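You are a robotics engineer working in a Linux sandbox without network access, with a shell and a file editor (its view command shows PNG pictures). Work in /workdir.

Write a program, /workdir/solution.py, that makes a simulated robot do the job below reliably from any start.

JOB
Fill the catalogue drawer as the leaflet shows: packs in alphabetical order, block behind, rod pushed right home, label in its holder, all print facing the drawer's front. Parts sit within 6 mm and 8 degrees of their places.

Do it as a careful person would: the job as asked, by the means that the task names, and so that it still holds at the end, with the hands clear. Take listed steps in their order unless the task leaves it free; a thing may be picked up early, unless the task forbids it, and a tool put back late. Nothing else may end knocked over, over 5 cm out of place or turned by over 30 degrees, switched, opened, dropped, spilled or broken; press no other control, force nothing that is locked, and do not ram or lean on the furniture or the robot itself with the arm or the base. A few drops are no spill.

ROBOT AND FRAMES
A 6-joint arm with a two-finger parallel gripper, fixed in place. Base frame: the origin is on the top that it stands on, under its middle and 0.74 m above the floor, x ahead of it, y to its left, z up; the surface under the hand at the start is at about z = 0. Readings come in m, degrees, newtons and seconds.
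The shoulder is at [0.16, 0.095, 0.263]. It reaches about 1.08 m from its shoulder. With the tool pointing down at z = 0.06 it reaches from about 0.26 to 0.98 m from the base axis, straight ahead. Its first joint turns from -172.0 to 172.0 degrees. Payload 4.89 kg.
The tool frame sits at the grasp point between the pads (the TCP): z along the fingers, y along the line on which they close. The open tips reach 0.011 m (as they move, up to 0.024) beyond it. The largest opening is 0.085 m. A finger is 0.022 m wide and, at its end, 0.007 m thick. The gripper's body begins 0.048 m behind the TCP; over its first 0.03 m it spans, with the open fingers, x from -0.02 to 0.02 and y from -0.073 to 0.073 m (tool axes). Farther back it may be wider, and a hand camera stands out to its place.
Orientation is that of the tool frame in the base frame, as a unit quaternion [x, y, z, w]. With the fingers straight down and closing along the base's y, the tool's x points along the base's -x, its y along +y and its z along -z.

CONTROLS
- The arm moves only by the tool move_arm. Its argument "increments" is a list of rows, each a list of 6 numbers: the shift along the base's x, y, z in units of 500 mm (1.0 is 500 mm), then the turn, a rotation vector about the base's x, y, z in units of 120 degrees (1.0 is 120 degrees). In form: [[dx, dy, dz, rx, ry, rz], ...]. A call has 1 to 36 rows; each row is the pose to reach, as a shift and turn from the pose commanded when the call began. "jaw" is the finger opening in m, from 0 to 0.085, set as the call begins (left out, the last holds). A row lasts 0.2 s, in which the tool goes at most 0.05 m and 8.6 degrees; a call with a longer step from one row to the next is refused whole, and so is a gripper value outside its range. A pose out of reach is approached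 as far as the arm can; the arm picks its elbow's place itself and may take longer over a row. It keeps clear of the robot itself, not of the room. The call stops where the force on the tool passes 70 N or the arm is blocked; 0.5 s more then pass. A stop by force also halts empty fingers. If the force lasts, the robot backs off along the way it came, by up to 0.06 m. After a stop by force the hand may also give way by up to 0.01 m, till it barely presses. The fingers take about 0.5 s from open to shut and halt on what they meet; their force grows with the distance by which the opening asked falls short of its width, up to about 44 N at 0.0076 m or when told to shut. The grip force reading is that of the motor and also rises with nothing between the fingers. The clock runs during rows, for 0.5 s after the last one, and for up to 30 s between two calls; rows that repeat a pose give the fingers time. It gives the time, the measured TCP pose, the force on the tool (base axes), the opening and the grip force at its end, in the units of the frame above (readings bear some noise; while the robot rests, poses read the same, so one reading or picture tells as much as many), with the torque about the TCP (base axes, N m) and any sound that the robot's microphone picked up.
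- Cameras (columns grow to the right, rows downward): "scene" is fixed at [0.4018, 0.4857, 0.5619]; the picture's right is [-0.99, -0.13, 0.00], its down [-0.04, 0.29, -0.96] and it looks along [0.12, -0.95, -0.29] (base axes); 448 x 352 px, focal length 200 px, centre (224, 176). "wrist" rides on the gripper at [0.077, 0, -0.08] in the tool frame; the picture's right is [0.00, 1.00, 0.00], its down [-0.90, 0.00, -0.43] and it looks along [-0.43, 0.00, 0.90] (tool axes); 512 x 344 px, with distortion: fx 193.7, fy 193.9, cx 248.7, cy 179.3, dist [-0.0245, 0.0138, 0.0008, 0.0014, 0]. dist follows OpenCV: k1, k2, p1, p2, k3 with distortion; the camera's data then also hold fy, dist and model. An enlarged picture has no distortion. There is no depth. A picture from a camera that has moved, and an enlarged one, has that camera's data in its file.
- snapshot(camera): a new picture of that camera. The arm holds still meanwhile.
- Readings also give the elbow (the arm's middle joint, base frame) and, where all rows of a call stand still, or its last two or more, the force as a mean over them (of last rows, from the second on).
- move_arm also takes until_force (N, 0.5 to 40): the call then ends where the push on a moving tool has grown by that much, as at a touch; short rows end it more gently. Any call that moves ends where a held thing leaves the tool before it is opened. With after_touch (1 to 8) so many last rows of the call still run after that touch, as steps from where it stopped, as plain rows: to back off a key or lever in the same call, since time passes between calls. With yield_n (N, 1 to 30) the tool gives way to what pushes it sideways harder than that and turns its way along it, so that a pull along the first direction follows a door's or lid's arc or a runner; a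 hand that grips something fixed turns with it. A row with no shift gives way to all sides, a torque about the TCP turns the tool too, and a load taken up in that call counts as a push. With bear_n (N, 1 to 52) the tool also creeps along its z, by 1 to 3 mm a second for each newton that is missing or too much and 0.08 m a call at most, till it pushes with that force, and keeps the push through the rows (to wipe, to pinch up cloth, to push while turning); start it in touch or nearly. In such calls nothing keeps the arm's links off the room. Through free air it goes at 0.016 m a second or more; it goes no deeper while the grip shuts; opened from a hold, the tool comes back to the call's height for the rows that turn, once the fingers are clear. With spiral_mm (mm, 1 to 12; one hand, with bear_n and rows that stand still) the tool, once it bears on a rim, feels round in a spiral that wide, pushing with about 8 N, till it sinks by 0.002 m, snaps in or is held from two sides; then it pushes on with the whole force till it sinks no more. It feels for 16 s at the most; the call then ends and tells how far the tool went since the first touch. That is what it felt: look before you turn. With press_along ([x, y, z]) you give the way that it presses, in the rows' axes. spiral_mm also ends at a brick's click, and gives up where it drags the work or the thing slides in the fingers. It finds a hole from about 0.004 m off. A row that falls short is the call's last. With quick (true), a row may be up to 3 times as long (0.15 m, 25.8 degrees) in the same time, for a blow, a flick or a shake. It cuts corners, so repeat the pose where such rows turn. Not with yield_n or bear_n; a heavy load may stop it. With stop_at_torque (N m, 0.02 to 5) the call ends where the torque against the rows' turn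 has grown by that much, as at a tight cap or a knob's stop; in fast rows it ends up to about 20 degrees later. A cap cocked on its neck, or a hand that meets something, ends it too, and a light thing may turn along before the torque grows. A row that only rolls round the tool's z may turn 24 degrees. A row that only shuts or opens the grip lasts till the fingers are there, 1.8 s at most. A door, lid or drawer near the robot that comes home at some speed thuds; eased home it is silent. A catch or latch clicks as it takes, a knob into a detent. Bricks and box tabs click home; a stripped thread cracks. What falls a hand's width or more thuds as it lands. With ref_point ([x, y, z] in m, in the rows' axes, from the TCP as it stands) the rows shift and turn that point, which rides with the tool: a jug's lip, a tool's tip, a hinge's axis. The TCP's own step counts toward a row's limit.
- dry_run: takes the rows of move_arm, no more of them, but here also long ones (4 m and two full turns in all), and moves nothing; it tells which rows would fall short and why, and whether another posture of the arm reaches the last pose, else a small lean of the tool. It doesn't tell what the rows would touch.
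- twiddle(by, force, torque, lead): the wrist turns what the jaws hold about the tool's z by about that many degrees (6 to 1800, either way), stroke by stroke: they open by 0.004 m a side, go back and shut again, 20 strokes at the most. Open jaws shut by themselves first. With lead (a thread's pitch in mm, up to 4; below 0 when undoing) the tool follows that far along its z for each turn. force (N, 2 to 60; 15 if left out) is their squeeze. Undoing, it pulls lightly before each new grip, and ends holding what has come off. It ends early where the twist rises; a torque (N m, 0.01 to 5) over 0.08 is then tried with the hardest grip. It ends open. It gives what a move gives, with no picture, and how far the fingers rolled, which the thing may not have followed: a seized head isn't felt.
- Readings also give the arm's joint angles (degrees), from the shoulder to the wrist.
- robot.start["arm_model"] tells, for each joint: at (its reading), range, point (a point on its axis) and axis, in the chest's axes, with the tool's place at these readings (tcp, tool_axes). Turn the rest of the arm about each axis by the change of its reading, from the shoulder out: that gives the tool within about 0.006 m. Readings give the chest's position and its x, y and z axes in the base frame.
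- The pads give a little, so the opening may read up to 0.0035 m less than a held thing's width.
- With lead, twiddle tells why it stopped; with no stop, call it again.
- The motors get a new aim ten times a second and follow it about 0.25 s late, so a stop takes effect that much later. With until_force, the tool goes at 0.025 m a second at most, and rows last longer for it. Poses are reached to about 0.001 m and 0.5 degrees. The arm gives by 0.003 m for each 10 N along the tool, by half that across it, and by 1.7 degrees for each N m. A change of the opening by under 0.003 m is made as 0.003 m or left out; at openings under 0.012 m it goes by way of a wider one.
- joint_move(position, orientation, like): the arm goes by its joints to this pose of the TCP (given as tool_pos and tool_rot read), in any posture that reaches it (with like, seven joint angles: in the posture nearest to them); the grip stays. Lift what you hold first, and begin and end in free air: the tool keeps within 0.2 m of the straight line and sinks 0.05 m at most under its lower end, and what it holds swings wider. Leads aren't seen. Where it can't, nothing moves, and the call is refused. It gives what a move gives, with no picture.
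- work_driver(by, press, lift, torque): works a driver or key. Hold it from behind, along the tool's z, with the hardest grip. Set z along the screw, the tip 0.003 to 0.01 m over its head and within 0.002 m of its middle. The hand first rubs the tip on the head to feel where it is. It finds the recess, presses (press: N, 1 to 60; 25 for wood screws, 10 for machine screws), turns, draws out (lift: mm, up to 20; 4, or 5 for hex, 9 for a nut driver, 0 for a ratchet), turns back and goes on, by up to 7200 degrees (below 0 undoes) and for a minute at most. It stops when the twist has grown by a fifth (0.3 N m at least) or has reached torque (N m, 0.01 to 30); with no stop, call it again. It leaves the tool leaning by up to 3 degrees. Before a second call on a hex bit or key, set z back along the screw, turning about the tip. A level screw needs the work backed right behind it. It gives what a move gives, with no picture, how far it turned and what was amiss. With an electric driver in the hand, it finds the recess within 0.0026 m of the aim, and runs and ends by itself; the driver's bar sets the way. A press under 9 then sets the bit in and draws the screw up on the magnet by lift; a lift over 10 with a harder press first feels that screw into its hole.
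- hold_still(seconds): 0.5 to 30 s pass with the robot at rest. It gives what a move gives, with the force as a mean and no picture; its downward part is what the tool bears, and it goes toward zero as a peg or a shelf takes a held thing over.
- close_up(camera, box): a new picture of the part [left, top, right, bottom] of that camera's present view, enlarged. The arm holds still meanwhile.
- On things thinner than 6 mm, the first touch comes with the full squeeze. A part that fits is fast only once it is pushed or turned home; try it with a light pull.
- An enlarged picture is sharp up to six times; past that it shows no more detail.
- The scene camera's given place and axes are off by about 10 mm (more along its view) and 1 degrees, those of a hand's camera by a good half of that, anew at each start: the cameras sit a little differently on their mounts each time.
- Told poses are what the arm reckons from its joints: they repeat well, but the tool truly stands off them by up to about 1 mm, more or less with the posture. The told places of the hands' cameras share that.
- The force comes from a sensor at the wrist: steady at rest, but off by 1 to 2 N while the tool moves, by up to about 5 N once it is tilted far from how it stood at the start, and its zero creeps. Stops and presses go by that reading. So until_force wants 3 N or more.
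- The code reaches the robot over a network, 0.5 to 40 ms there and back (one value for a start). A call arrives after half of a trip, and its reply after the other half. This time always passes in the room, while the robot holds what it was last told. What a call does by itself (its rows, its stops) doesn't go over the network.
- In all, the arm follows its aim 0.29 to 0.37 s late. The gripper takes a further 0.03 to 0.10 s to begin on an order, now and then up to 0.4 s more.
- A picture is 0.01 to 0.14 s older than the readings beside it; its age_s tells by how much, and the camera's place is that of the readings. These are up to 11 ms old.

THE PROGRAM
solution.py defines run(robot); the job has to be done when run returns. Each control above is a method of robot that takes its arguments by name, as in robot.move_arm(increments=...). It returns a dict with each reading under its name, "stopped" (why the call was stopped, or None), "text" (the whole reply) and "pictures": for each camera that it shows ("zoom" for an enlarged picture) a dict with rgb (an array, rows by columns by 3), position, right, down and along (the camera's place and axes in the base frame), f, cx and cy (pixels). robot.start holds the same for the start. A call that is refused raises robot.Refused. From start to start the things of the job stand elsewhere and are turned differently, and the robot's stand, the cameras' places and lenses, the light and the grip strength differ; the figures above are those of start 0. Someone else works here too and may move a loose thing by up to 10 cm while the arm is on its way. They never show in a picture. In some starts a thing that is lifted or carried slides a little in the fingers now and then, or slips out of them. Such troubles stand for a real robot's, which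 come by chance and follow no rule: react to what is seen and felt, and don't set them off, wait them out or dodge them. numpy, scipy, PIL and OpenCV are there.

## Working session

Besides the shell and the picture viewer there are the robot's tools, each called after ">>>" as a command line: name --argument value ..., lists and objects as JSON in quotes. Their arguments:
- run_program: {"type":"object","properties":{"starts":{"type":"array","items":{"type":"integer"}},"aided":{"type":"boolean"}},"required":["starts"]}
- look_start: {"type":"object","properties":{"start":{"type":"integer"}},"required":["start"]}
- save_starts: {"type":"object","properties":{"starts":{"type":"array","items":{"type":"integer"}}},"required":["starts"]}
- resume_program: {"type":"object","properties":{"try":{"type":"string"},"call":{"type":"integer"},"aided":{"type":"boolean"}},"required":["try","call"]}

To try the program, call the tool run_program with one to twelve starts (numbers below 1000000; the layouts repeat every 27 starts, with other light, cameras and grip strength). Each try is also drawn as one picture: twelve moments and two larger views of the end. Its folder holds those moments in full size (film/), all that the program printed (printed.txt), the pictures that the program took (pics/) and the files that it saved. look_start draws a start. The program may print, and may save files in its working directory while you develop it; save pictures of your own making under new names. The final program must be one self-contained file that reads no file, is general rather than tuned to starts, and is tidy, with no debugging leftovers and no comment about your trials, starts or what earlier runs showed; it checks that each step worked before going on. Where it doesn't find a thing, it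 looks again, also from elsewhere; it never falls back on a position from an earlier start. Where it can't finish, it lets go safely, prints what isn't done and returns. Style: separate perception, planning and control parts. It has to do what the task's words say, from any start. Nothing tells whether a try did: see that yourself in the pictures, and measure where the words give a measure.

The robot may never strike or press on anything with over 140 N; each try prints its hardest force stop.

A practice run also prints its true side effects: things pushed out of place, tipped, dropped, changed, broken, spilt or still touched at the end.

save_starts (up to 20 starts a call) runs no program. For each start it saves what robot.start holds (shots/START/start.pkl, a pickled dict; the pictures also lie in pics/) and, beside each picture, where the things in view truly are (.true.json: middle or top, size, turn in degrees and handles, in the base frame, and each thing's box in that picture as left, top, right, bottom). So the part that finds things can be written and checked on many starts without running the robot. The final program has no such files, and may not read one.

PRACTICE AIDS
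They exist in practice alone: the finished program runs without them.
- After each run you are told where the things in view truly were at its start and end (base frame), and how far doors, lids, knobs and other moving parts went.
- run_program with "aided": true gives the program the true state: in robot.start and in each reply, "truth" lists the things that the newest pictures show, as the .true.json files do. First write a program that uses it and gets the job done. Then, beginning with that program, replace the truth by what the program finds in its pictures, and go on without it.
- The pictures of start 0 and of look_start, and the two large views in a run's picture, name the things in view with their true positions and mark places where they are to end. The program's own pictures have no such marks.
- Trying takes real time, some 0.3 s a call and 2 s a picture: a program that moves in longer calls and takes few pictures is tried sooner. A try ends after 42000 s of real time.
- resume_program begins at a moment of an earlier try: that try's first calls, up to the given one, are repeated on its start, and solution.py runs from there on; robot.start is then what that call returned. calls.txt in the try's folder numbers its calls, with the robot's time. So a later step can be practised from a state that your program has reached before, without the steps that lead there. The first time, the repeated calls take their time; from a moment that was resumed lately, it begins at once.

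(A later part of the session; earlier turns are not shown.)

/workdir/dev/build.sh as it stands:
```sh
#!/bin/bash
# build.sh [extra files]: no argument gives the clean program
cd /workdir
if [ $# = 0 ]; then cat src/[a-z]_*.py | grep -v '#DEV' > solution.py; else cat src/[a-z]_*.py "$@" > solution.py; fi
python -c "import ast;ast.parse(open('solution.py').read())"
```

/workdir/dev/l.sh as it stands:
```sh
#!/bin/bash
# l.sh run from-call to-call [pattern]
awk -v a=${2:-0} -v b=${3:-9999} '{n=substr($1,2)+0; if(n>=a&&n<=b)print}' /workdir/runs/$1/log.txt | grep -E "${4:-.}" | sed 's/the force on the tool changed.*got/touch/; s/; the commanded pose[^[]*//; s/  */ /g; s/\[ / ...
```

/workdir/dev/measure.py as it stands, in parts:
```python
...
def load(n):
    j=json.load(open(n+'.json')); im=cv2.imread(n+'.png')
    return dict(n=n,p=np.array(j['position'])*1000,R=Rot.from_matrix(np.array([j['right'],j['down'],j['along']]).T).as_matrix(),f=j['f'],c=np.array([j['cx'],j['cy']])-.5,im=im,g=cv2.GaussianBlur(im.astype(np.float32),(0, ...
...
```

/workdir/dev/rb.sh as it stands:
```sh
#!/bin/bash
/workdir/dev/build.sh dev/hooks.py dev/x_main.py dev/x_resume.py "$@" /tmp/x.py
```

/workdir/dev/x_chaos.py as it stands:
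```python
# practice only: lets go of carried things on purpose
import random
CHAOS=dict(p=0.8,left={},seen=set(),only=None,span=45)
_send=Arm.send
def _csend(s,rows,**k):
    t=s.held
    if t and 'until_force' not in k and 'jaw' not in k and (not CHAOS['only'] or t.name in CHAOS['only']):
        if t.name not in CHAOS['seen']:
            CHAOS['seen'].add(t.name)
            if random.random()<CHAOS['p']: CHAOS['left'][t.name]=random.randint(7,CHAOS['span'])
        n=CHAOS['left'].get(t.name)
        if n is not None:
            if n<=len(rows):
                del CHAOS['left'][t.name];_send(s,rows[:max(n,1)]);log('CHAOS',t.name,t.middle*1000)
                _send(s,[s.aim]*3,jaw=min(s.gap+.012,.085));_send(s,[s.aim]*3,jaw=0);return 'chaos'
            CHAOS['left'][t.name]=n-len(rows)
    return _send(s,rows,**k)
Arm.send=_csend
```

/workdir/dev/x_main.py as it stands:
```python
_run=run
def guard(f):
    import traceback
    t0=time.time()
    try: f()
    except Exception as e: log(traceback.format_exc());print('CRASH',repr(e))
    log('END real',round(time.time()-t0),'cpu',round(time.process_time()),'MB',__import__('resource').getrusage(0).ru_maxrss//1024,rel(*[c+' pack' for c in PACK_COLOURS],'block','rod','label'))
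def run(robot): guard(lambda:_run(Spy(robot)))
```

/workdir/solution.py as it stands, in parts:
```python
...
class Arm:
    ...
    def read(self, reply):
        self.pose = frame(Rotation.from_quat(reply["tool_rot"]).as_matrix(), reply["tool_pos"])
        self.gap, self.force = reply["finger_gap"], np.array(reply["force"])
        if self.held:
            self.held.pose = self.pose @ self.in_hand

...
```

View /tmp/m.png

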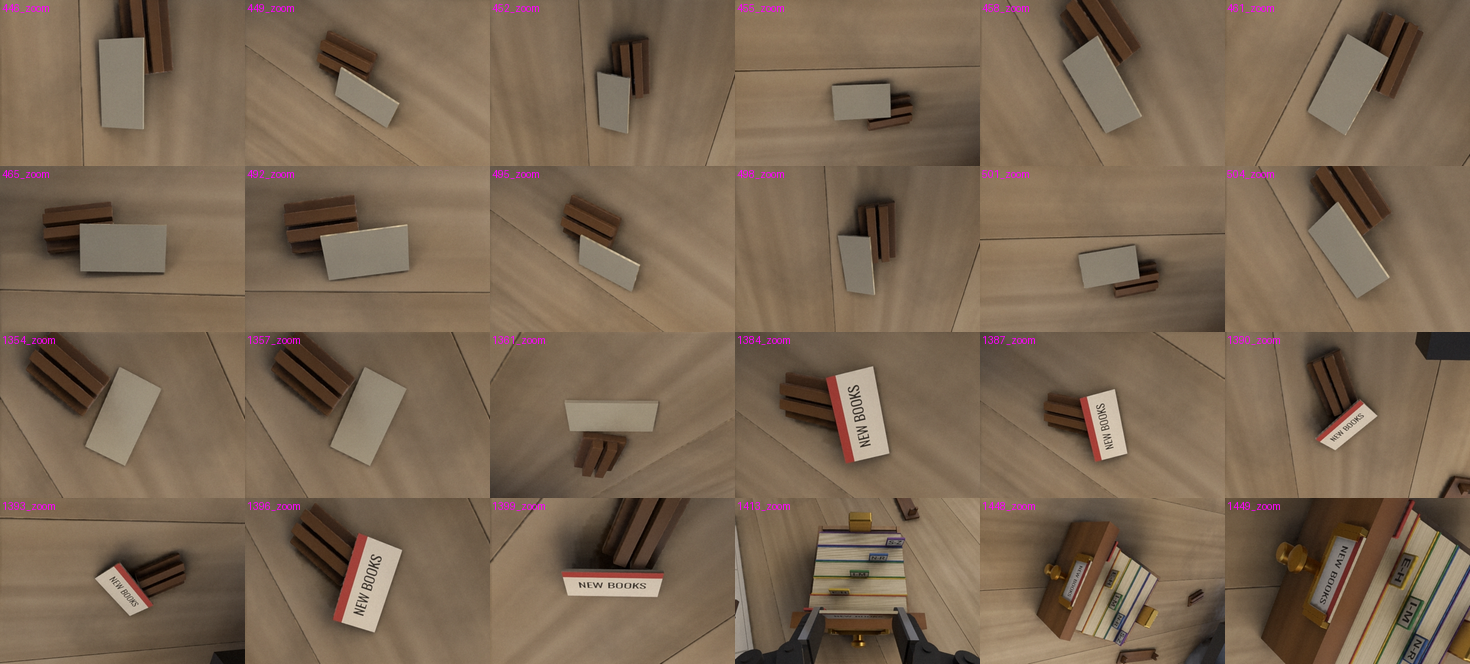

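```bash
cd /workdir && sed -n '/    def spots/,/    def helpful_shift/p' src/d_plan.py; sed -n '/^def stages/,/^def /p' src/d_plan.py; dev/l.sh 106_start408 0 9999 'stand' | cut -c1-130 | head -5; python - <<'E'
import pickle
for n in (44,92):
    import glob
    f=sorted(glob.glob('/workdir/runs/106_start408/s0*.pkl'))[-1];d=pickle.load(open(f,'rb'));print(f,{k:v is not None for k,v in d['poses'].items()});break
E
```

```text
    def spots(self, thing, stances, margin):
        """Free poses on the table for the thing, the least move first; all lie where things have been seen."""
        others = self.room(0, ignore=self.world.with_(thing) if thing is self.world.drawer else [thing])
        centred = [shift(*-apply(stance, thing.shape.middle)[:2]) @ stance for stance in stances]
        outline = thing.shape.points[::1 + len(thing.shape.points) // 120]
        middle, facing = thing.middle[:2], bearing(thing.pose[:3, 0])
        steps = itertools.product(np.arange(-12, 13) * 0.03, np.arange(-12, 13) * 0.03, range(-180, 180, 15))
        for x, y, angle in sorted(steps, key=lambda step: np.hypot(*step[:2]) + abs(step[2]) / 1000):
            place = middle + (x, y)
            for stance in centred if self.world.in_work_area(np.r_[place, 0], 0.02) else ():
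                spot = shift(*place) @ turn("z", facing + angle) @ stance
                if others.distances(apply(spot, outline)).min() > margin:
                    yield spot


def plainest(grips, count=4):
    return sorted(grips, key=lambda grip: grip.cost)[:count]
def stages(world, thing):
    """Ways to set a thing down, the handiest first. The label is turned face up by letting it topple."""
    if thing is world.label:
        toppling = shift(z=2 * MM) @ turn("x", -14)
        return (FACE_UP,), (toppling, toppling @ half_turns(LABEL_HEIGHT)[1]), (FACE_DOWN,)
    if thing is world.rod:
        return (tuple(shift(z=drop * MM) @ thing.stances[-1] for drop in (0, 3, 6)),)
    return thing.stances, ON_END, FLAT


def slot(rank):
/workdir/runs/106_start408/s080.pkl {'drawer': True, 'leaflet': True, 'robot stand': True, 'red pack': True, 'yellow pack': True, 'green pack': True, 'blue pack': True, 'purple pack': True, 'block': True, 'rod rest': True, 'rod': True, 'label stand': False, 'label': True}
```

```bash
cd /workdir && cat /tmp/x.py && dev/rb.sh dev/x_chaos.py && ls runs | tail -3
```

```text
def run(robot):
    J=afresh(robot,418,7);W=J.world
    W.rod.pose=W.drawer.pose@rod_at(ROD_HOME)
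    CHAOS.update(p=1,only=['label'],span=15,seen={'label'},left={})
    _h=J.scout.hunt;n=[0]
    def hunt(t):
        r=_h(t);n[0]+=not r
        if n[0]>1: raise SystemExit
        return r
    J.scout.hunt=hunt
    carry_on(J,13,14)
104_start418
105_start418
106_start408
```

>>> resume_program --try "104_start418" --call 409 --aided true

```text
start 418: the program ran to its end; ended at 1678 s after 494 calls; force stops 0; side effects: none; picture: runs/107_start418/film.png
truly, at the start (base frame, m): oak catalogue drawer middle [0.344, 0.498, 0.048], turned -155.0 degrees; red card pack middle [0.489, 0.27, 0.046], turned -37.0 degrees; yellow card pack middle [0.178, 0.862, 0.046], turned -69.0 degrees; green card pack middle [0.417, 0.755, 0.046], turned -149.0 degrees; blue card pack middle [0.107, 0.681, 0.046], turned -72.0 degrees; purple card pack middle [0.451, 0.884, 0.046], turned -14.0 degrees; follower block middle [0.304, 0.707, 0.048], turned -77.0 degrees; brass card rod middle [0.262, 0.192, 0.02], turned -27.0 degrees; drawer label middle [0.444, 0.098, 0.022], turned -99.0 degrees; slotted label stand middle [0.444, 0.098, 0.007], turned -99.0 degrees; catalogue leaflet middle [0.616, 0.566, 0.133], turned -87.0 degrees; rod rest middle [0.261, 0.192, 0.012], turned -117.0 degrees
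truly, at the end (base frame, m): oak catalogue drawer middle [0.343, 0.498, 0.048], turned -155.0 degrees; red card pack middle [0.324, 0.541, 0.052], turned -155.0 degrees; yellow card pack middle [0.334, 0.517, 0.052], turned -155.0 degrees; green card pack middle [0.344, 0.494, 0.052], turned -155.0 degrees; blue card pack middle [0.357, 0.471, 0.052], turned -155.0 degrees; purple card pack middle [0.365, 0.449, 0.052], turned -155.0 degrees; follower block middle [0.377, 0.427, 0.054], turned 25.0 degrees; brass card rod middle [0.344, 0.497, 0.017], turned -155.0 degrees; drawer label middle [0.309, 0.569, 0.081], turned -155.0 degrees; catalogue leaflet middle [0.616, 0.566, 0.133], turned -87.0 degrees
The drawer is filled.
```

```bash
cd /workdir && dev/l.sh 107_start418 0 9999 'SETBACK|SETDOWN|gripped|3 label|Error|DRAG|STEP' | cut -c1-135 | head -60
```

```text
[40 731] STEP fit_label cpu 7
[68 774] REJECT3 label [] [510.82 467.97 125.44] -154.3 [0.99 -0.14 -0.06] T[448. 273. 1.] y-121.0 t90
[77 814] REJECT3 label [] [397.37 501.34 65.32] -64.7 [0.54 0.84 0. ] T[448. 273. 1.] y-121.0 t90
[86 855] REJECT3 label [] [-83.16 278.32 147.18] 141.3 [0.7 0.62 -0.35] T[448. 273. 1.] y-121.0 t90
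[95 898] REJECT3 label [] [459.03 482.73 113.08] 130.6 [1. -0.04 0.05] T[448. 273. 1.] y-121.0 t90
[132 980] accept3 label [0.7] [447.94 273.17 0.87] 59.2 [0.01 1. -0.02] T[448. 273. 1.] y-121.0 t90
[150 1012] gripped label 0.058 [-1.2 1. 2. ] [0.9 0.34 -1.3 0.06 -0.15 0.04]
[151 1013] SETDOWN label [0.45 0.27 0. ] [0. -0.24 0.97]
[185 1071] accept3 label [0.72] [435.24 280.06 1.17] -121.0 [-0.01 1. 0.02] T[435. 281. 1.] y-121.0 t90
[203 1105] gripped label 0.0 [-0.1 -0.7 14.3] [-0.07 1.17 -5.8 0.05 -0.17 -0.1 ]
[204 1107] SETBACK the fingers missed the label
[219 1130] accept3 label [0.81] [434.97 285.7 1.04] -121.9 [-0.01 -1. -0. ] T[435. 286. 1.] y-122.0 t90
[237 1161] gripped label 0.0576 [-0.4 0.7 1.3] [-1.01 0.44 -1.15 0.06 0.1 0.15]
[242 1167] SETBACK the label slipped out of the fingers
[264 1200] accept3 label [0.81] [446.41 265.42 0.99] -150.0 [-0. -1. -0.01] T[446. 266. 1.] y-150.0 t90
[278 1224] gripped label 0.058 [-1.2 1.1 1.2] [1.09 -0.22 -1.01 -0.12 0. 0.06]
[283 1232] SETBACK the label slipped out of the fingers
[321 1287] accept3 label [0.76 0.76 0.76] [349.1 481.09 94.59] -154.4 [0.4 -0.92 0. ] T[349. 482. 95.] y-154.0 t90
[339 1345] gripped label 0.0 [1.5 -3.1 3.5] [-0.7 -0.98 -2.57 0.1 0.06 -0.23]
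[340 1347] SETBACK the fingers missed the label
[355 1363] REJECT3 label [0.49] [346.33 492.08 93.81] -157.5 [0.13 -0.95 0.29] T[347. 490. 92.] y-155.0 t54
[355 1363] REJECT3 label [] [344.37 495.08 88.3 ] 24.7 [-0. -0.81 -0.59] T[347. 490. 92.] y-155.0 t54
[392 1452] REJECT3 label [] [344.47 494.97 88.23] 24.8 [-0.01 -0.81 -0.59] T[347. 490. 92.] y-155.0 t54
[401 1491] REJECT3 label [] [344.52 494.96 88.08] 24.6 [-0. -0.81 -0.59] T[347. 490. 92.] y-155.0 t54
[410 1530] accept3 label [0.7] [346.7 490.69 92.57] -155.4 [0.01 -0.82 0.57] T[347. 490. 92.] y-155.0 t54
[423 1577] gripped label 0.058 [-0.1 0.6 0.7] [-0.05 0.12 5.62 -0.08 -0.11 -0.13]
[494 1678] STEP withdraw cpu 603
```

```bash
cd /workdir && cat dev/build.sh && bash dev/build.sh && wc -l solution.py && grep -n 'DEV\|log(' solution.py | head; python -c "import ast;ast.parse(open('solution.py').read())"; python -m pyflakes solution.py 2>/dev/null | head; cat dev/judge.py; diff -r dev/src_v8 src | head -300
```

```text
#!/bin/bash
# build.sh [extra files]: no argument gives the clean program
cd /workdir
if [ $# = 0 ]; then cat src/[a-z]_*.py | grep -v '#DEV' > solution.py; else cat src/[a-z]_*.py "$@" > solution.py; fi
python -c "import ast;ast.parse(open('solution.py').read())"
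2539 solution.py
601:        red, green, blue = np.moveaxis(np.log(rgb + 8), -1, 0)
# lines: start  dx0 dy0 dyaw0 | drawer, 5 packs, block, rod, label as x y z yaw (mm, deg)
import sys,numpy as np
np.set_printoptions(precision=1,suppress=True,linewidth=200)
T=np.array([[0,30.8+24.8*i,52+2*(i==5)] for i in range(6)]+[[0,78.7,17],[0,-1.85,81]])
for l in sys.stdin:
    if not l.strip(): continue
    v=np.array(l.replace('|',' ').replace(',',' ').split(),float);s,d0,E=int(v[0]),v[1:4],v[4:].reshape(9,4);d=E[0];a=np.radians(d[3])
    R=np.array([[np.cos(a),-np.sin(a)],[np.sin(a),np.cos(a)]]);L=np.c_[(E[1:,:2]-d[:2])@R+(0,77.7),E[1:,2]]
    ang=np.abs((E[1:,3]-d[3]+180)%360-180);ang[5]=min(ang[5],180-ang[5]);e=np.linalg.norm(L-T,axis=1)
    print(s,'OK ' if e.max()<6 and ang.max()<8 else 'BAD',e,'max deg',ang.max(),'drawer moved',round(np.hypot(*(d[:2]-d0[:2]))),'mm',(d[3]-d0[2]+180)%360-180,'deg')
diff -r dev/src_v8/b_shapes.py src/b_shapes.py
177,179c177,179
<     shape.paint("paper", (-26, 26), (-1, 1), (10, 15, 20))
<     shape.paint("paper", range(-24, 25, 12), (-1, 1), (3.5, 23))
<     shape.paint("paper", range(-24, 25, 8), [1], [29])
---
>     shape.paint("off-white", (-26, 26), (-1, 1), (10, 15, 20))
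>     shape.paint("off-white", range(-24, 25, 12), (-1, 1), (3.5, 23))
>     shape.paint("off-white", range(-24, 25, 8), [1], [29])
245c245
<         self.rivals = []
---
>         self.rivals, self.missed_at = [], []
261c261
<             self.lost_at, self.pose = self.middle * (1, 1, 0), None
---
>             self.lost_at, self.pose, self.missed_at = self.middle * (1, 1, 0), None, []
368c368,369
<         borne = points[:, 2].min() < 4.5 * MM or gaps.min() < 8 * MM or thing.holder and thing.holder.pose is None
---
>         on_unseen_holder = thing.holder and thing.holder.pose is None and points[:, 2].min() < 0.016
>         borne = points[:, 2].min() < 4.5 * MM or gaps.min() < 8 * MM or on_unseen_holder
diff -r dev/src_v8/c_vision.py src/c_vision.py
24c24
< MATERIAL_INDEX = {name: index for index, name in enumerate([*MATERIALS, "no brass", "pale"])}
---
> MATERIAL_INDEX = {name: index for index, name in enumerate([*MATERIALS, "no brass", "pale", "off-white", "stray"])}
164c164,165
<             self._beliefs = np.array([*beliefs, 1 - brass, np.maximum(cards, paper)], np.float16)
---
>             pale, off_white = np.maximum(cards, paper), np.maximum(0.75 * cards, paper)
>             self._beliefs = np.array([*beliefs, 1 - brass, pale, off_white, self.strays()], np.float16)
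166a168,174
>     def strays(self):
>         """How much each pixel stands out from bare table round it, from 0 to 1."""
>         ground = self.tone_of(np.float32(cv2.medianBlur(np.uint8(self.rgb.clip(0, 255)), 21)))
>         contrast = np.linalg.norm((self.tone - ground) / (0.25, 0.06, 0.08), axis=2)
>         is_table = np.linalg.norm((ground - self.lens.table_tone)[..., 1:] / (0.06, 0.09), axis=2) < 1
>         return (contrast - 0.6).clip(0, 1) * is_table
> 
255a264,268
> def consensus(shots, *fit):
>     """The likeness, as far as most of the shots bear it out."""
>     return min(likeness(shots, *fit), np.median([likeness([shot], *fit) for shot in shots]) + 0.1)
> 
> 
383,384c396,397
< def colour_votes(shots, thing, height, screens, falloff):
<     """Places at this height, how strongly the shots show the thing's colours there, and how well they see them."""
---
> def colour_votes(shots, thing, marks, height, screens, falloff):
>     """Places at this height, how strongly the shots show these marks of the thing there, and how well they see them."""
391c404
<         layers = np.dstack([free] + [free * shot.beliefs[MATERIAL_INDEX[mark]] ** 2 for mark in thing.marks])
---
>         layers = np.dstack([free] + [free * shot.beliefs[MATERIAL_INDEX[mark]] ** 2 for mark in marks])
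398c411
<         votes += say * np.prod(layers[..., 1:] / (layers[..., :1] + 0.05), axis=2).clip(0) ** (0.5 / len(thing.marks))
---
>         votes += say * np.prod(layers[..., 1:] / (layers[..., :1] + 0.05), axis=2).clip(0) ** (0.5 / len(marks))
404,408c417,420
<     """The likeliest places of the thing by its colours; those near where it was lost count for more."""
<     places, votes, voters = colour_votes(shots, thing, height, screens, 3)
<     score = votes / (voters + 0.3) * world.in_work_area(places)
<     if thing.lost_at is not None:
<         score /= 1 + np.linalg.norm(places - thing.lost_at, axis=2) / 0.15
---
>     """The likeliest places of the thing by its colours: near where it was lost, and not yet searched in vain.
> 
>     A sheet on its edge shows no colour, so it is also looked for where anything stands out from the table.
>     """
410,412c422,431
<     for _ in range(count):
<         peaks.append(places.reshape(-1, 3)[score.argmax()])
<         score[np.linalg.norm(places - peaks[-1], axis=2) < 0.03 + 0.4 * thing.shape.radius] = -1
---
>     for marks, number in [(("stray",), 2)] * thing.shape.is_sheet + [(thing.marks, count)]:
>         places, votes, voters = colour_votes(shots, thing, marks, height, screens, 3)
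>         score = votes / (voters + 0.3) * world.in_work_area(places)
>         if thing.lost_at is not None:
>             score /= 1 + np.linalg.norm(places - thing.lost_at, axis=2) / 0.15
>         for place in thing.missed_at:
>             score[np.linalg.norm((places - place)[..., :2], axis=2) < 0.04] *= 0.7
>         for _ in range(number):
>             peaks.append(places.reshape(-1, 3)[score.argmax()])
>             score[np.linalg.norm(places - peaks[-1], axis=2) < 0.03 + 0.4 * thing.shape.radius] = -1
418c437
<     layers = [colour_votes(shots, thing, height, (), 0)[:2] for height in np.arange(0, 0.125, 0.01)]
---
>     layers = [colour_votes(shots, thing, thing.marks, height, (), 0)[:2] for height in np.arange(0, 0.125, 0.01)]
diff -r dev/src_v8/e_control.py src/e_control.py
279c279
<         fits = [(likeness(shots, shape, pose @ half, solids, tolerance) - doubt, pose @ half)
---
>         fits = [(consensus(shots, shape, pose @ half, solids, tolerance) - doubt, pose @ half)
314c314,317
<         """Looks closely at each place where the wide pictures may show the thing."""
---
>         """Looks closely at each place where the wide pictures may show the thing.
> 
>         A standing sheet is looked at from both sides, as one may be in deep shade.
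>         """
319c322,324
<             likely[:0] = [thing.holder.pose @ turn("z", side) @ thing.stances[0] for side in (0, 180)[:1 + shape.is_sheet]]
---
>             likely.insert(0, thing.holder.pose @ thing.stances[0])
>         if shape.is_sheet:
>             likely = [pose @ turn("z", side) for pose in likely for side in (0, 180) if not side or abs(pose[2, 1]) < 0.5]
349c354,356
<         world = self.world
---
>         if len(thing.missed_at) > 40:
>             return False
>         world, missed_at = self.world, []
362a370,371
>                 missed_at.append(place)
>         thing.missed_at += missed_at
```

>>> run_program --starts '[500,501,502,503,504,505,506]'

```text
start 500: the program ran to its end; ended at 736 s after 416 calls; force stops 0; side effects: none; picture: runs/108_start500/film.png
truly, at the start (base frame, m): oak catalogue drawer middle [0.335, 0.225, 0.048], turned 101.0 degrees; red card pack middle [0.388, -0.005, 0.046], turned -65.0 degrees; yellow card pack middle [0.178, 0.654, 0.046], turned 118.0 degrees; green card pack middle [0.409, 0.463, 0.046], turned -97.0 degrees; blue card pack middle [0.128, 0.399, 0.046], turned 157.0 degrees; purple card pack middle [0.332, 0.621, 0.046], turned -99.0 degrees; follower block middle [0.227, 0.461, 0.048], turned -90.0 degrees; brass card rod middle [0.216, -0.067, 0.02], turned -33.0 degrees; catalogue leaflet middle [0.576, 0.193, 0.133], turned -94.0 degrees
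truly, at the end (base frame, m): oak catalogue drawer middle [0.336, 0.225, 0.048], turned 103.0 degrees; red card pack middle [0.381, 0.234, 0.052], turned 103.0 degrees; yellow card pack middle [0.357, 0.229, 0.052], turned 103.0 degrees; green card pack middle [0.333, 0.223, 0.052], turned 103.0 degrees; blue card pack middle [0.308, 0.219, 0.052], turned 103.0 degrees; purple card pack middle [0.285, 0.213, 0.052], turned 103.0 degrees; follower block middle [0.261, 0.207, 0.054], turned 103.0 degrees; brass card rod middle [0.335, 0.224, 0.017], turned 103.0 degrees; drawer label middle [0.414, 0.243, 0.081], turned 103.0 degrees; catalogue leaflet middle [0.576, 0.193, 0.133], turned -94.0 degrees
The drawer is filled.

start 501: the program ran to its end; ended at 1008 s after 595 calls; force stops 0; side effects: none; picture: runs/108_start501/film.png
truly, at the start (base frame, m): oak catalogue drawer middle [0.264, 0.481, 0.048], turned 2.0 degrees; red card pack middle [0.404, 0.272, 0.046], turned -88.0 degrees; yellow card pack middle [0.179, 0.908, 0.046], turned -106.0 degrees; green card pack middle [0.484, 0.707, 0.046], turned -81.0 degrees; blue card pack middle [0.194, 0.657, 0.046], turned 134.0 degrees; purple card pack middle [0.399, 0.906, 0.046], turned -97.0 degrees; follower block middle [0.361, 0.694, 0.048], turned 169.0 degrees; brass card rod middle [0.064, 0.217, 0.02], turned -20.0 degrees; drawer label middle [0.359, 0.114, 0.022], turned -85.0 degrees; catalogue leaflet middle [0.591, 0.401, 0.133], turned -98.0 degrees; slotted label stand middle [0.359, 0.114, 0.007], turned -85.0 degrees
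truly, at the end (base frame, m): oak catalogue drawer middle [0.286, 0.494, 0.048], turned -2.0 degrees; red card pack middle [0.284, 0.449, 0.052], turned -2.0 degrees; yellow card pack middle [0.285, 0.473, 0.052], turned -2.0 degrees; green card pack middle [0.286, 0.497, 0.052], turned -2.0 degrees; blue card pack middle [0.286, 0.521, 0.052], turned -2.0 degrees; purple card pack middle [0.289, 0.545, 0.052], turned -2.0 degrees; follower block middle [0.289, 0.569, 0.054], turned -2.0 degrees; brass card rod middle [0.286, 0.495, 0.017], turned -2.0 degrees; drawer label middle [0.283, 0.415, 0.081], turned -2.0 degrees; catalogue leaflet middle [0.591, 0.401, 0.133], turned -98.0 degrees; slotted label stand middle [0.359, 0.114, 0.007], turned -85.0 degrees; rod rest middle [0.062, 0.217, 0.012], turned -110.0 degrees
The drawer is filled.

start 502: the program ran to its end; ended at 651 s after 388 calls; force stops 0; side effects: none; picture: runs/108_start502/film.png
truly, at the start (base frame, m): oak catalogue drawer middle [0.305, 0.478, 0.048], turned -28.0 degrees; red card pack middle [0.294, 0.165, 0.046], turned 72.0 degrees; yellow card pack middle [0.097, 0.806, 0.046], turned 87.0 degrees; green card pack middle [0.384, 0.712, 0.046], turned -115.0 degrees; blue card pack middle [0.203, 0.694, 0.046], turned -123.0 degrees; purple card pack middle [0.186, 0.837, 0.046], turned -47.0 degrees; follower block middle [0.295, 0.76, 0.048], turned -90.0 degrees; brass card rod middle [0.104, 0.298, 0.02], turned 7.0 degrees; drawer label middle [0.363, 0.105, 0.022], turned -71.0 degrees; slotted label stand middle [0.363, 0.105, 0.007], turned -71.0 degrees; catalogue leaflet middle [0.611, 0.547, 0.133], turned -95.0 degrees
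truly, at the end (base frame, m): oak catalogue drawer middle [0.306, 0.479, 0.048], turned -29.0 degrees; red card pack middle [0.282, 0.439, 0.052], turned -29.0 degrees; yellow card pack middle [0.294, 0.46, 0.052], turned -29.0 degrees; green card pack middle [0.306, 0.48, 0.052], turned -29.0 degrees; blue card pack middle [0.318, 0.502, 0.052], turned -29.0 degrees; purple card pack middle [0.332, 0.527, 0.052], turned -29.0 degrees; follower block middle [0.342, 0.548, 0.054], turned -29.0 degrees; brass card rod middle [0.306, 0.48, 0.017], turned -29.0 degrees; drawer label middle [0.267, 0.409, 0.081], turned -29.0 degrees; rod rest middle [0.103, 0.297, 0.012], turned -83.0 degrees; slotted label stand middle [0.362, 0.104, 0.007], turned -71.0 degrees; catalogue leaflet middle [0.611, 0.547, 0.133], turned -95.0 degrees
The drawer is filled.

start 503: the program ran to its end; ended at 954 s after 538 calls; force stops 0; side effects: none; picture: runs/108_start503/film.png
truly, at the start (base frame, m): oak catalogue drawer middle [0.526, -0.225, 0.048], turned 149.0 degrees; red card pack middle [0.339, -0.411, 0.046], turned 9.0 degrees; yellow card pack middle [0.881, -0.141, 0.046], turned -44.0 degrees; green card pack middle [0.681, -0.408, 0.046], turned -3.0 degrees; blue card pack middle [0.734, -0.234, 0.046], turned 174.0 degrees; purple card pack middle [0.839, -0.393, 0.046], turned 156.0 degrees; follower block middle [0.753, -0.303, 0.048], turned -6.0 degrees; brass card rod middle [0.179, -0.223, 0.005], turned 91.0 degrees; drawer label middle [0.165, -0.292, 0.022], turned -150.0 degrees; rod rest middle [0.25, -0.18, 0.012], turned 180.0 degrees; catalogue leaflet middle [0.553, -0.581, 0.133], turned -177.0 degrees; slotted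 label stand middle [0.165, -0.292, 0.007], turned -150.0 degrees
truly, at the end (base frame, m): oak catalogue drawer middle [0.525, -0.227, 0.048], turned 149.0 degrees; red card pack middle [0.55, -0.188, 0.052], turned 149.0 degrees; yellow card pack middle [0.537, -0.209, 0.052], turned 149.0 degrees; green card pack middle [0.523, -0.229, 0.052], turned 149.0 degrees; blue card pack middle [0.511, -0.25, 0.052], turned 149.0 degrees; purple card pack middle [0.498, -0.27, 0.052], turned 149.0 degrees; follower block middle [0.486, -0.291, 0.054], turned -31.0 degrees; brass card rod middle [0.524, -0.227, 0.017], turned 149.0 degrees; drawer label middle [0.566, -0.159, 0.081], turned 149.0 degrees; rod rest middle [0.25, -0.18, 0.012], turned 180.0 degrees
The drawer is filled.

start 504: the program ran to its end; ended at 731 s after 441 calls; force stops 0; side effects: none; picture: runs/108_start504/film.png
truly, at the start (base frame, m): oak catalogue drawer middle [0.251, 0.446, 0.048], turned -24.0 degrees; red card pack middle [0.433, 0.291, 0.046], turned 86.0 degrees; yellow card pack middle [0.091, 0.767, 0.046], turned -94.0 degrees; green card pack middle [0.378, 0.703, 0.046], turned -106.0 degrees; blue card pack middle [0.192, 0.661, 0.046], turned -85.0 degrees; purple card pack middle [0.374, 0.92, 0.046], turned -91.0 degrees; follower block middle [0.266, 0.666, 0.048], turned -74.0 degrees; brass card rod middle [0.166, 0.217, 0.02], turned -37.0 degrees; drawer label middle [0.405, 0.102, 0.022], turned -113.0 degrees; catalogue leaflet middle [0.585, 0.592, 0.133], turned -96.0 degrees; slotted label stand middle [0.405, 0.102, 0.007], turned -113.0 degrees; rod rest middle [0.166, 0.217, 0.012], turned -127.0 degrees
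truly, at the end (base frame, m): oak catalogue drawer middle [0.249, 0.446, 0.048], turned -24.0 degrees; red card pack middle [0.231, 0.404, 0.052], turned -24.0 degrees; yellow card pack middle [0.241, 0.426, 0.052], turned -24.0 degrees; green card pack middle [0.251, 0.448, 0.052], turned -24.0 degrees; blue card pack middle [0.261, 0.471, 0.052], turned -24.0 degrees; purple card pack middle [0.272, 0.494, 0.052], turned -24.0 degrees; follower block middle [0.28, 0.517, 0.054], turned -24.0 degrees; brass card rod middle [0.25, 0.447, 0.017], turned -24.0 degrees; drawer label middle [0.217, 0.373, 0.081], turned -24.0 degrees; rod rest middle [0.166, 0.217, 0.012], turned -127.0 degrees; slotted label stand middle [0.405, 0.102, 0.007], turned -113.0 degrees
The drawer is filled.

start 505: the program ran to its end; ended at 706 s after 406 calls; force stops 0; side effects: none; picture: runs/108_start505/film.png
truly, at the start (base frame, m): oak catalogue drawer middle [0.553, -0.212, 0.048], turned -25.0 degrees; red card pack middle [0.304, -0.304, 0.046], turned 177.0 degrees; yellow card pack middle [0.913, -0.105, 0.046], turned 163.0 degrees; green card pack middle [0.758, -0.42, 0.046], turned -48.0 degrees; blue card pack middle [0.816, -0.228, 0.046], turned 169.0 degrees; purple card pack middle [0.906, -0.444, 0.046], turned 12.0 degrees; follower block middle [0.786, -0.307, 0.048], turned -180.0 degrees; brass card rod middle [0.275, -0.077, 0.02], turned -53.0 degrees; drawer label middle [0.188, -0.38, 0.022], turned -165.0 degrees; catalogue leaflet middle [0.458, -0.575, 0.133], turned -174.0 degrees; slotted label stand middle [0.188, -0.38, 0.007], turned -165.0 degrees
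truly, at the end (base frame, m): oak catalogue drawer middle [0.553, -0.211, 0.048], turned -38.0 degrees; red card pack middle [0.526, -0.248, 0.052], turned -38.0 degrees; yellow card pack middle [0.539, -0.228, 0.052], turned -38.0 degrees; green card pack middle [0.554, -0.209, 0.052], turned -38.0 degrees; blue card pack middle [0.573, -0.186, 0.052], turned -38.0 degrees; purple card pack middle [0.587, -0.167, 0.052], turned -38.0 degrees; follower block middle [0.601, -0.148, 0.054], turned -38.0 degrees; brass card rod middle [0.554, -0.21, 0.017], turned -38.0 degrees; drawer label middle [0.503, -0.274, 0.081], turned -38.0 degrees; catalogue leaflet middle [0.458, -0.575, 0.133], turned -174.0 degrees; slotted label stand middle [0.187, -0.38, 0.007], turned -165.0 degrees; rod rest middle [0.275, -0.078, 0.012], turned -143.0 degrees
The drawer is filled.

start 506: the program ran to its end; ended at 782 s after 461 calls; force stops 0; side effects: none; picture: runs/108_start506/film.png
truly, at the start (base frame, m): oak catalogue drawer middle [0.482, -0.339, 0.048], turned -137.0 degrees; red card pack middle [0.263, -0.457, 0.046], turned 176.0 degrees; yellow card pack middle [0.866, -0.099, 0.046], turned 4.0 degrees; green card pack middle [0.794, -0.431, 0.046], turned 177.0 degrees; blue card pack middle [0.757, -0.231, 0.046], turned -141.0 degrees; purple card pack middle [0.959, -0.327, 0.046], turned 72.0 degrees; follower block middle [0.782, -0.326, 0.048], turned 173.0 degrees; brass card rod middle [0.248, -0.146, 0.02], turned -104.0 degrees; drawer label middle [0.173, -0.288, 0.022], turned -175.0 degrees; catalogue leaflet middle [0.468, -0.618, 0.133], turned 176.0 degrees; rod rest middle [0.248, -0.145, 0.012], turned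 166.0 degrees; slotted label stand middle [0.173, -0.288, 0.007], turned -175.0 degrees
truly, at the end (base frame, m): oak catalogue drawer middle [0.486, -0.346, 0.048], turned -149.0 degrees; red card pack middle [0.462, -0.307, 0.052], turned -149.0 degrees; yellow card pack middle [0.475, -0.327, 0.052], turned -149.0 degrees; green card pack middle [0.487, -0.348, 0.052], turned -149.0 degrees; blue card pack middle [0.499, -0.369, 0.052], turned -149.0 degrees; purple card pack middle [0.515, -0.393, 0.052], turned -149.0 degrees; follower block middle [0.526, -0.414, 0.054], turned -149.0 degrees; brass card rod middle [0.486, -0.347, 0.017], turned -149.0 degrees; drawer label middle [0.446, -0.278, 0.081], turned -150.0 degrees; rod rest middle [0.248, -0.145, 0.012], turned 166.0 degrees; slotted label stand middle [0.173, -0.288, 0.007], turned -175.0 degrees; catalogue leaflet middle [0.468, -0.618, 0.133], turned 176.0 degrees
The drawer is filled.
```

```bash
cd /workdir && cat > /tmp/j108.txt <<'E'
500 335 225 101 | 336 225 48 103, 381 234 52 103, 357 229 52 103, 333 223 52 103, 308 219 52 103, 285 213 52 103, 261 207 54 103, 335 224 17 103, 414 243 81 103
501 264 481 2 | 286 494 48 -2, 284 449 52 -2, 285 473 52 -2, 286 497 52 -2, 286 521 52 -2, 289 545 52 -2, 289 569 54 -2, 286 495 17 -2, 283 415 81 -2
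502 305 478 -28 | 306 479 48 -29, 282 439 52 -29, 294 460 52 -29, 306 480 52 -29, 318 502 52 -29, 332 527 52 -29, 342 548 54 -29, 306 480 17 -29, 267 409 81 -29
503 526 -225 149 | 525 -227 48 149, 550 -188 52 149, 537 -209 52 149, 523 -229 52 149, 511 -250 52 149, 498 -270 52 149, 486 -291 54 -31, 524 -227 17 149, 566 -159 81 149
504 251 446 -24 | 249 446 48 -24, 231 404 52 -24, 241 426 52 -24, 251 448 52 -24, 261 471 52 -24, 272 494 52 -24, 280 517 54 -24, 250 447 17 -24, 217 373 81 -24
505 553 -212 -25 | 553 -211 48 -38, 526 -248 52 -38, 539 -228 52 -38, 554 -209 52 -38, 573 -186 52 -38, 587 -167 52 -38, 601 -148 54 -38, 554 -210 17 -38, 503 -274 81 -38
506 482 -339 -137 | 486 -346 48 -149, 462 -307 52 -149, 475 -327 52 -149, 487 -348 52 -149, 499 -369 52 -149, 515 -393 52 -149, 526 -414 54 -149, 486 -347 17 -149, 446 -278 81 -150
E
python dev/judge.py < /tmp/j108.txt; ls runs/108_start501 runs/108_start501/film; cat runs/108_start50*/printed.txt
```

```text
500 OK  [1.7 1.1 1.4 1.2 0.2 0.7 0.8 0.5] max deg 0.0 drawer moved 1 mm 2.0 deg
501 OK  [1.9 1.1 0.3 1.1 1.7 2.1 0.  0.5] max deg 0.0 drawer moved 26 mm -4.0 deg
502 OK  [1.6 1.3 1.9 1.7 2.3 2.1 0.5 0.6] max deg 0.0 drawer moved 1 mm -1.0 deg
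503 OK  [1.5 1.1 0.7 0.6 1.8 2.2 1.  0.2] max deg 0.0 drawer moved 2 mm 0.0 deg
504 OK  [1.4 1.  1.  0.8 1.7 0.7 0.6 0.5] max deg 0.0 drawer moved 2 mm 0.0 deg
505 OK  [1.9 0.6 0.7 4.5 3.3 2.3 0.4 1.1] max deg 0.0 drawer moved 1 mm -13.0 deg
506 OK  [1.2 0.4 0.5 1.3 3.  1.9 0.5 1. ] max deg 1.0 drawer moved 8 mm -12.0 deg
runs/108_start501:
calls.txt
film
film.png
pics
printed.txt
solution.py

runs/108_start501/film:
00_0s.png
01_68s.png
02_96s.png
03_145s.png
04_181s.png
05_253s.png
06_313s.png
07_436s.png
08_542s.png
09_747s.png
10_874s.png
11_1008s.png
The drawer is filled.
The drawer is filled.
The drawer is filled.
The drawer is filled.
The drawer is filled.
The drawer is filled.
The drawer is filled.
```

View /workdir/runs/108_start501/film.png

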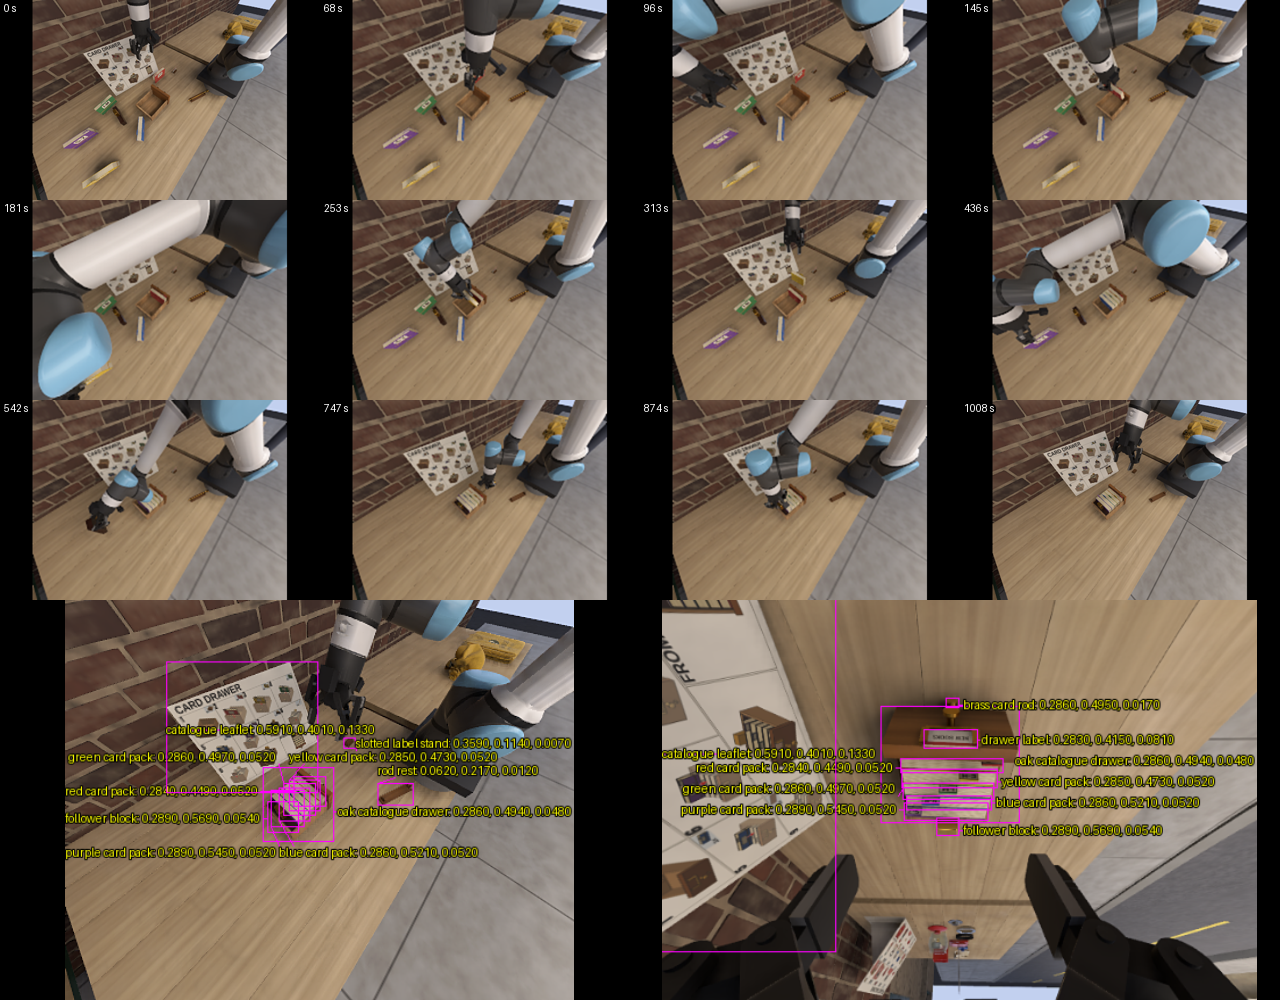

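```bash
cd /workdir && head -5 runs/108_start501/calls.txt; for s in 500 501 502 503 504 505 506; do echo "== $s"; grep -i 'thud\|left the\|slip\|leaves\|dropp\|fell\|stopped' runs/108_start$s/calls.txt | cut -c1-200 | head -8; done; cat dev/l.sh; ls runs/108_start501/pics | wc -l
```

```text
1 0.1 s dry_run
2 2.8 s move_arm
3 2.8 s snapshot
4 2.8 s dry_run
5 4.9 s move_arm
== 500
== 501
== 502
== 503
== 504
== 505
== 506
#!/bin/bash
# l.sh run from-call to-call [pattern]
awk -v a=${2:-0} -v b=${3:-9999} '{n=substr($1,2)+0; if(n>=a&&n<=b)print}' /workdir/runs/$1/log.txt | grep -E "${4:-.}" | sed 's/the force on the tool changed.*got/touch/; s/; the commanded pose[^[]*//; s/  */ /g; s/\[ /[/g; s/stopped in //' | cut -c1-200
250
```

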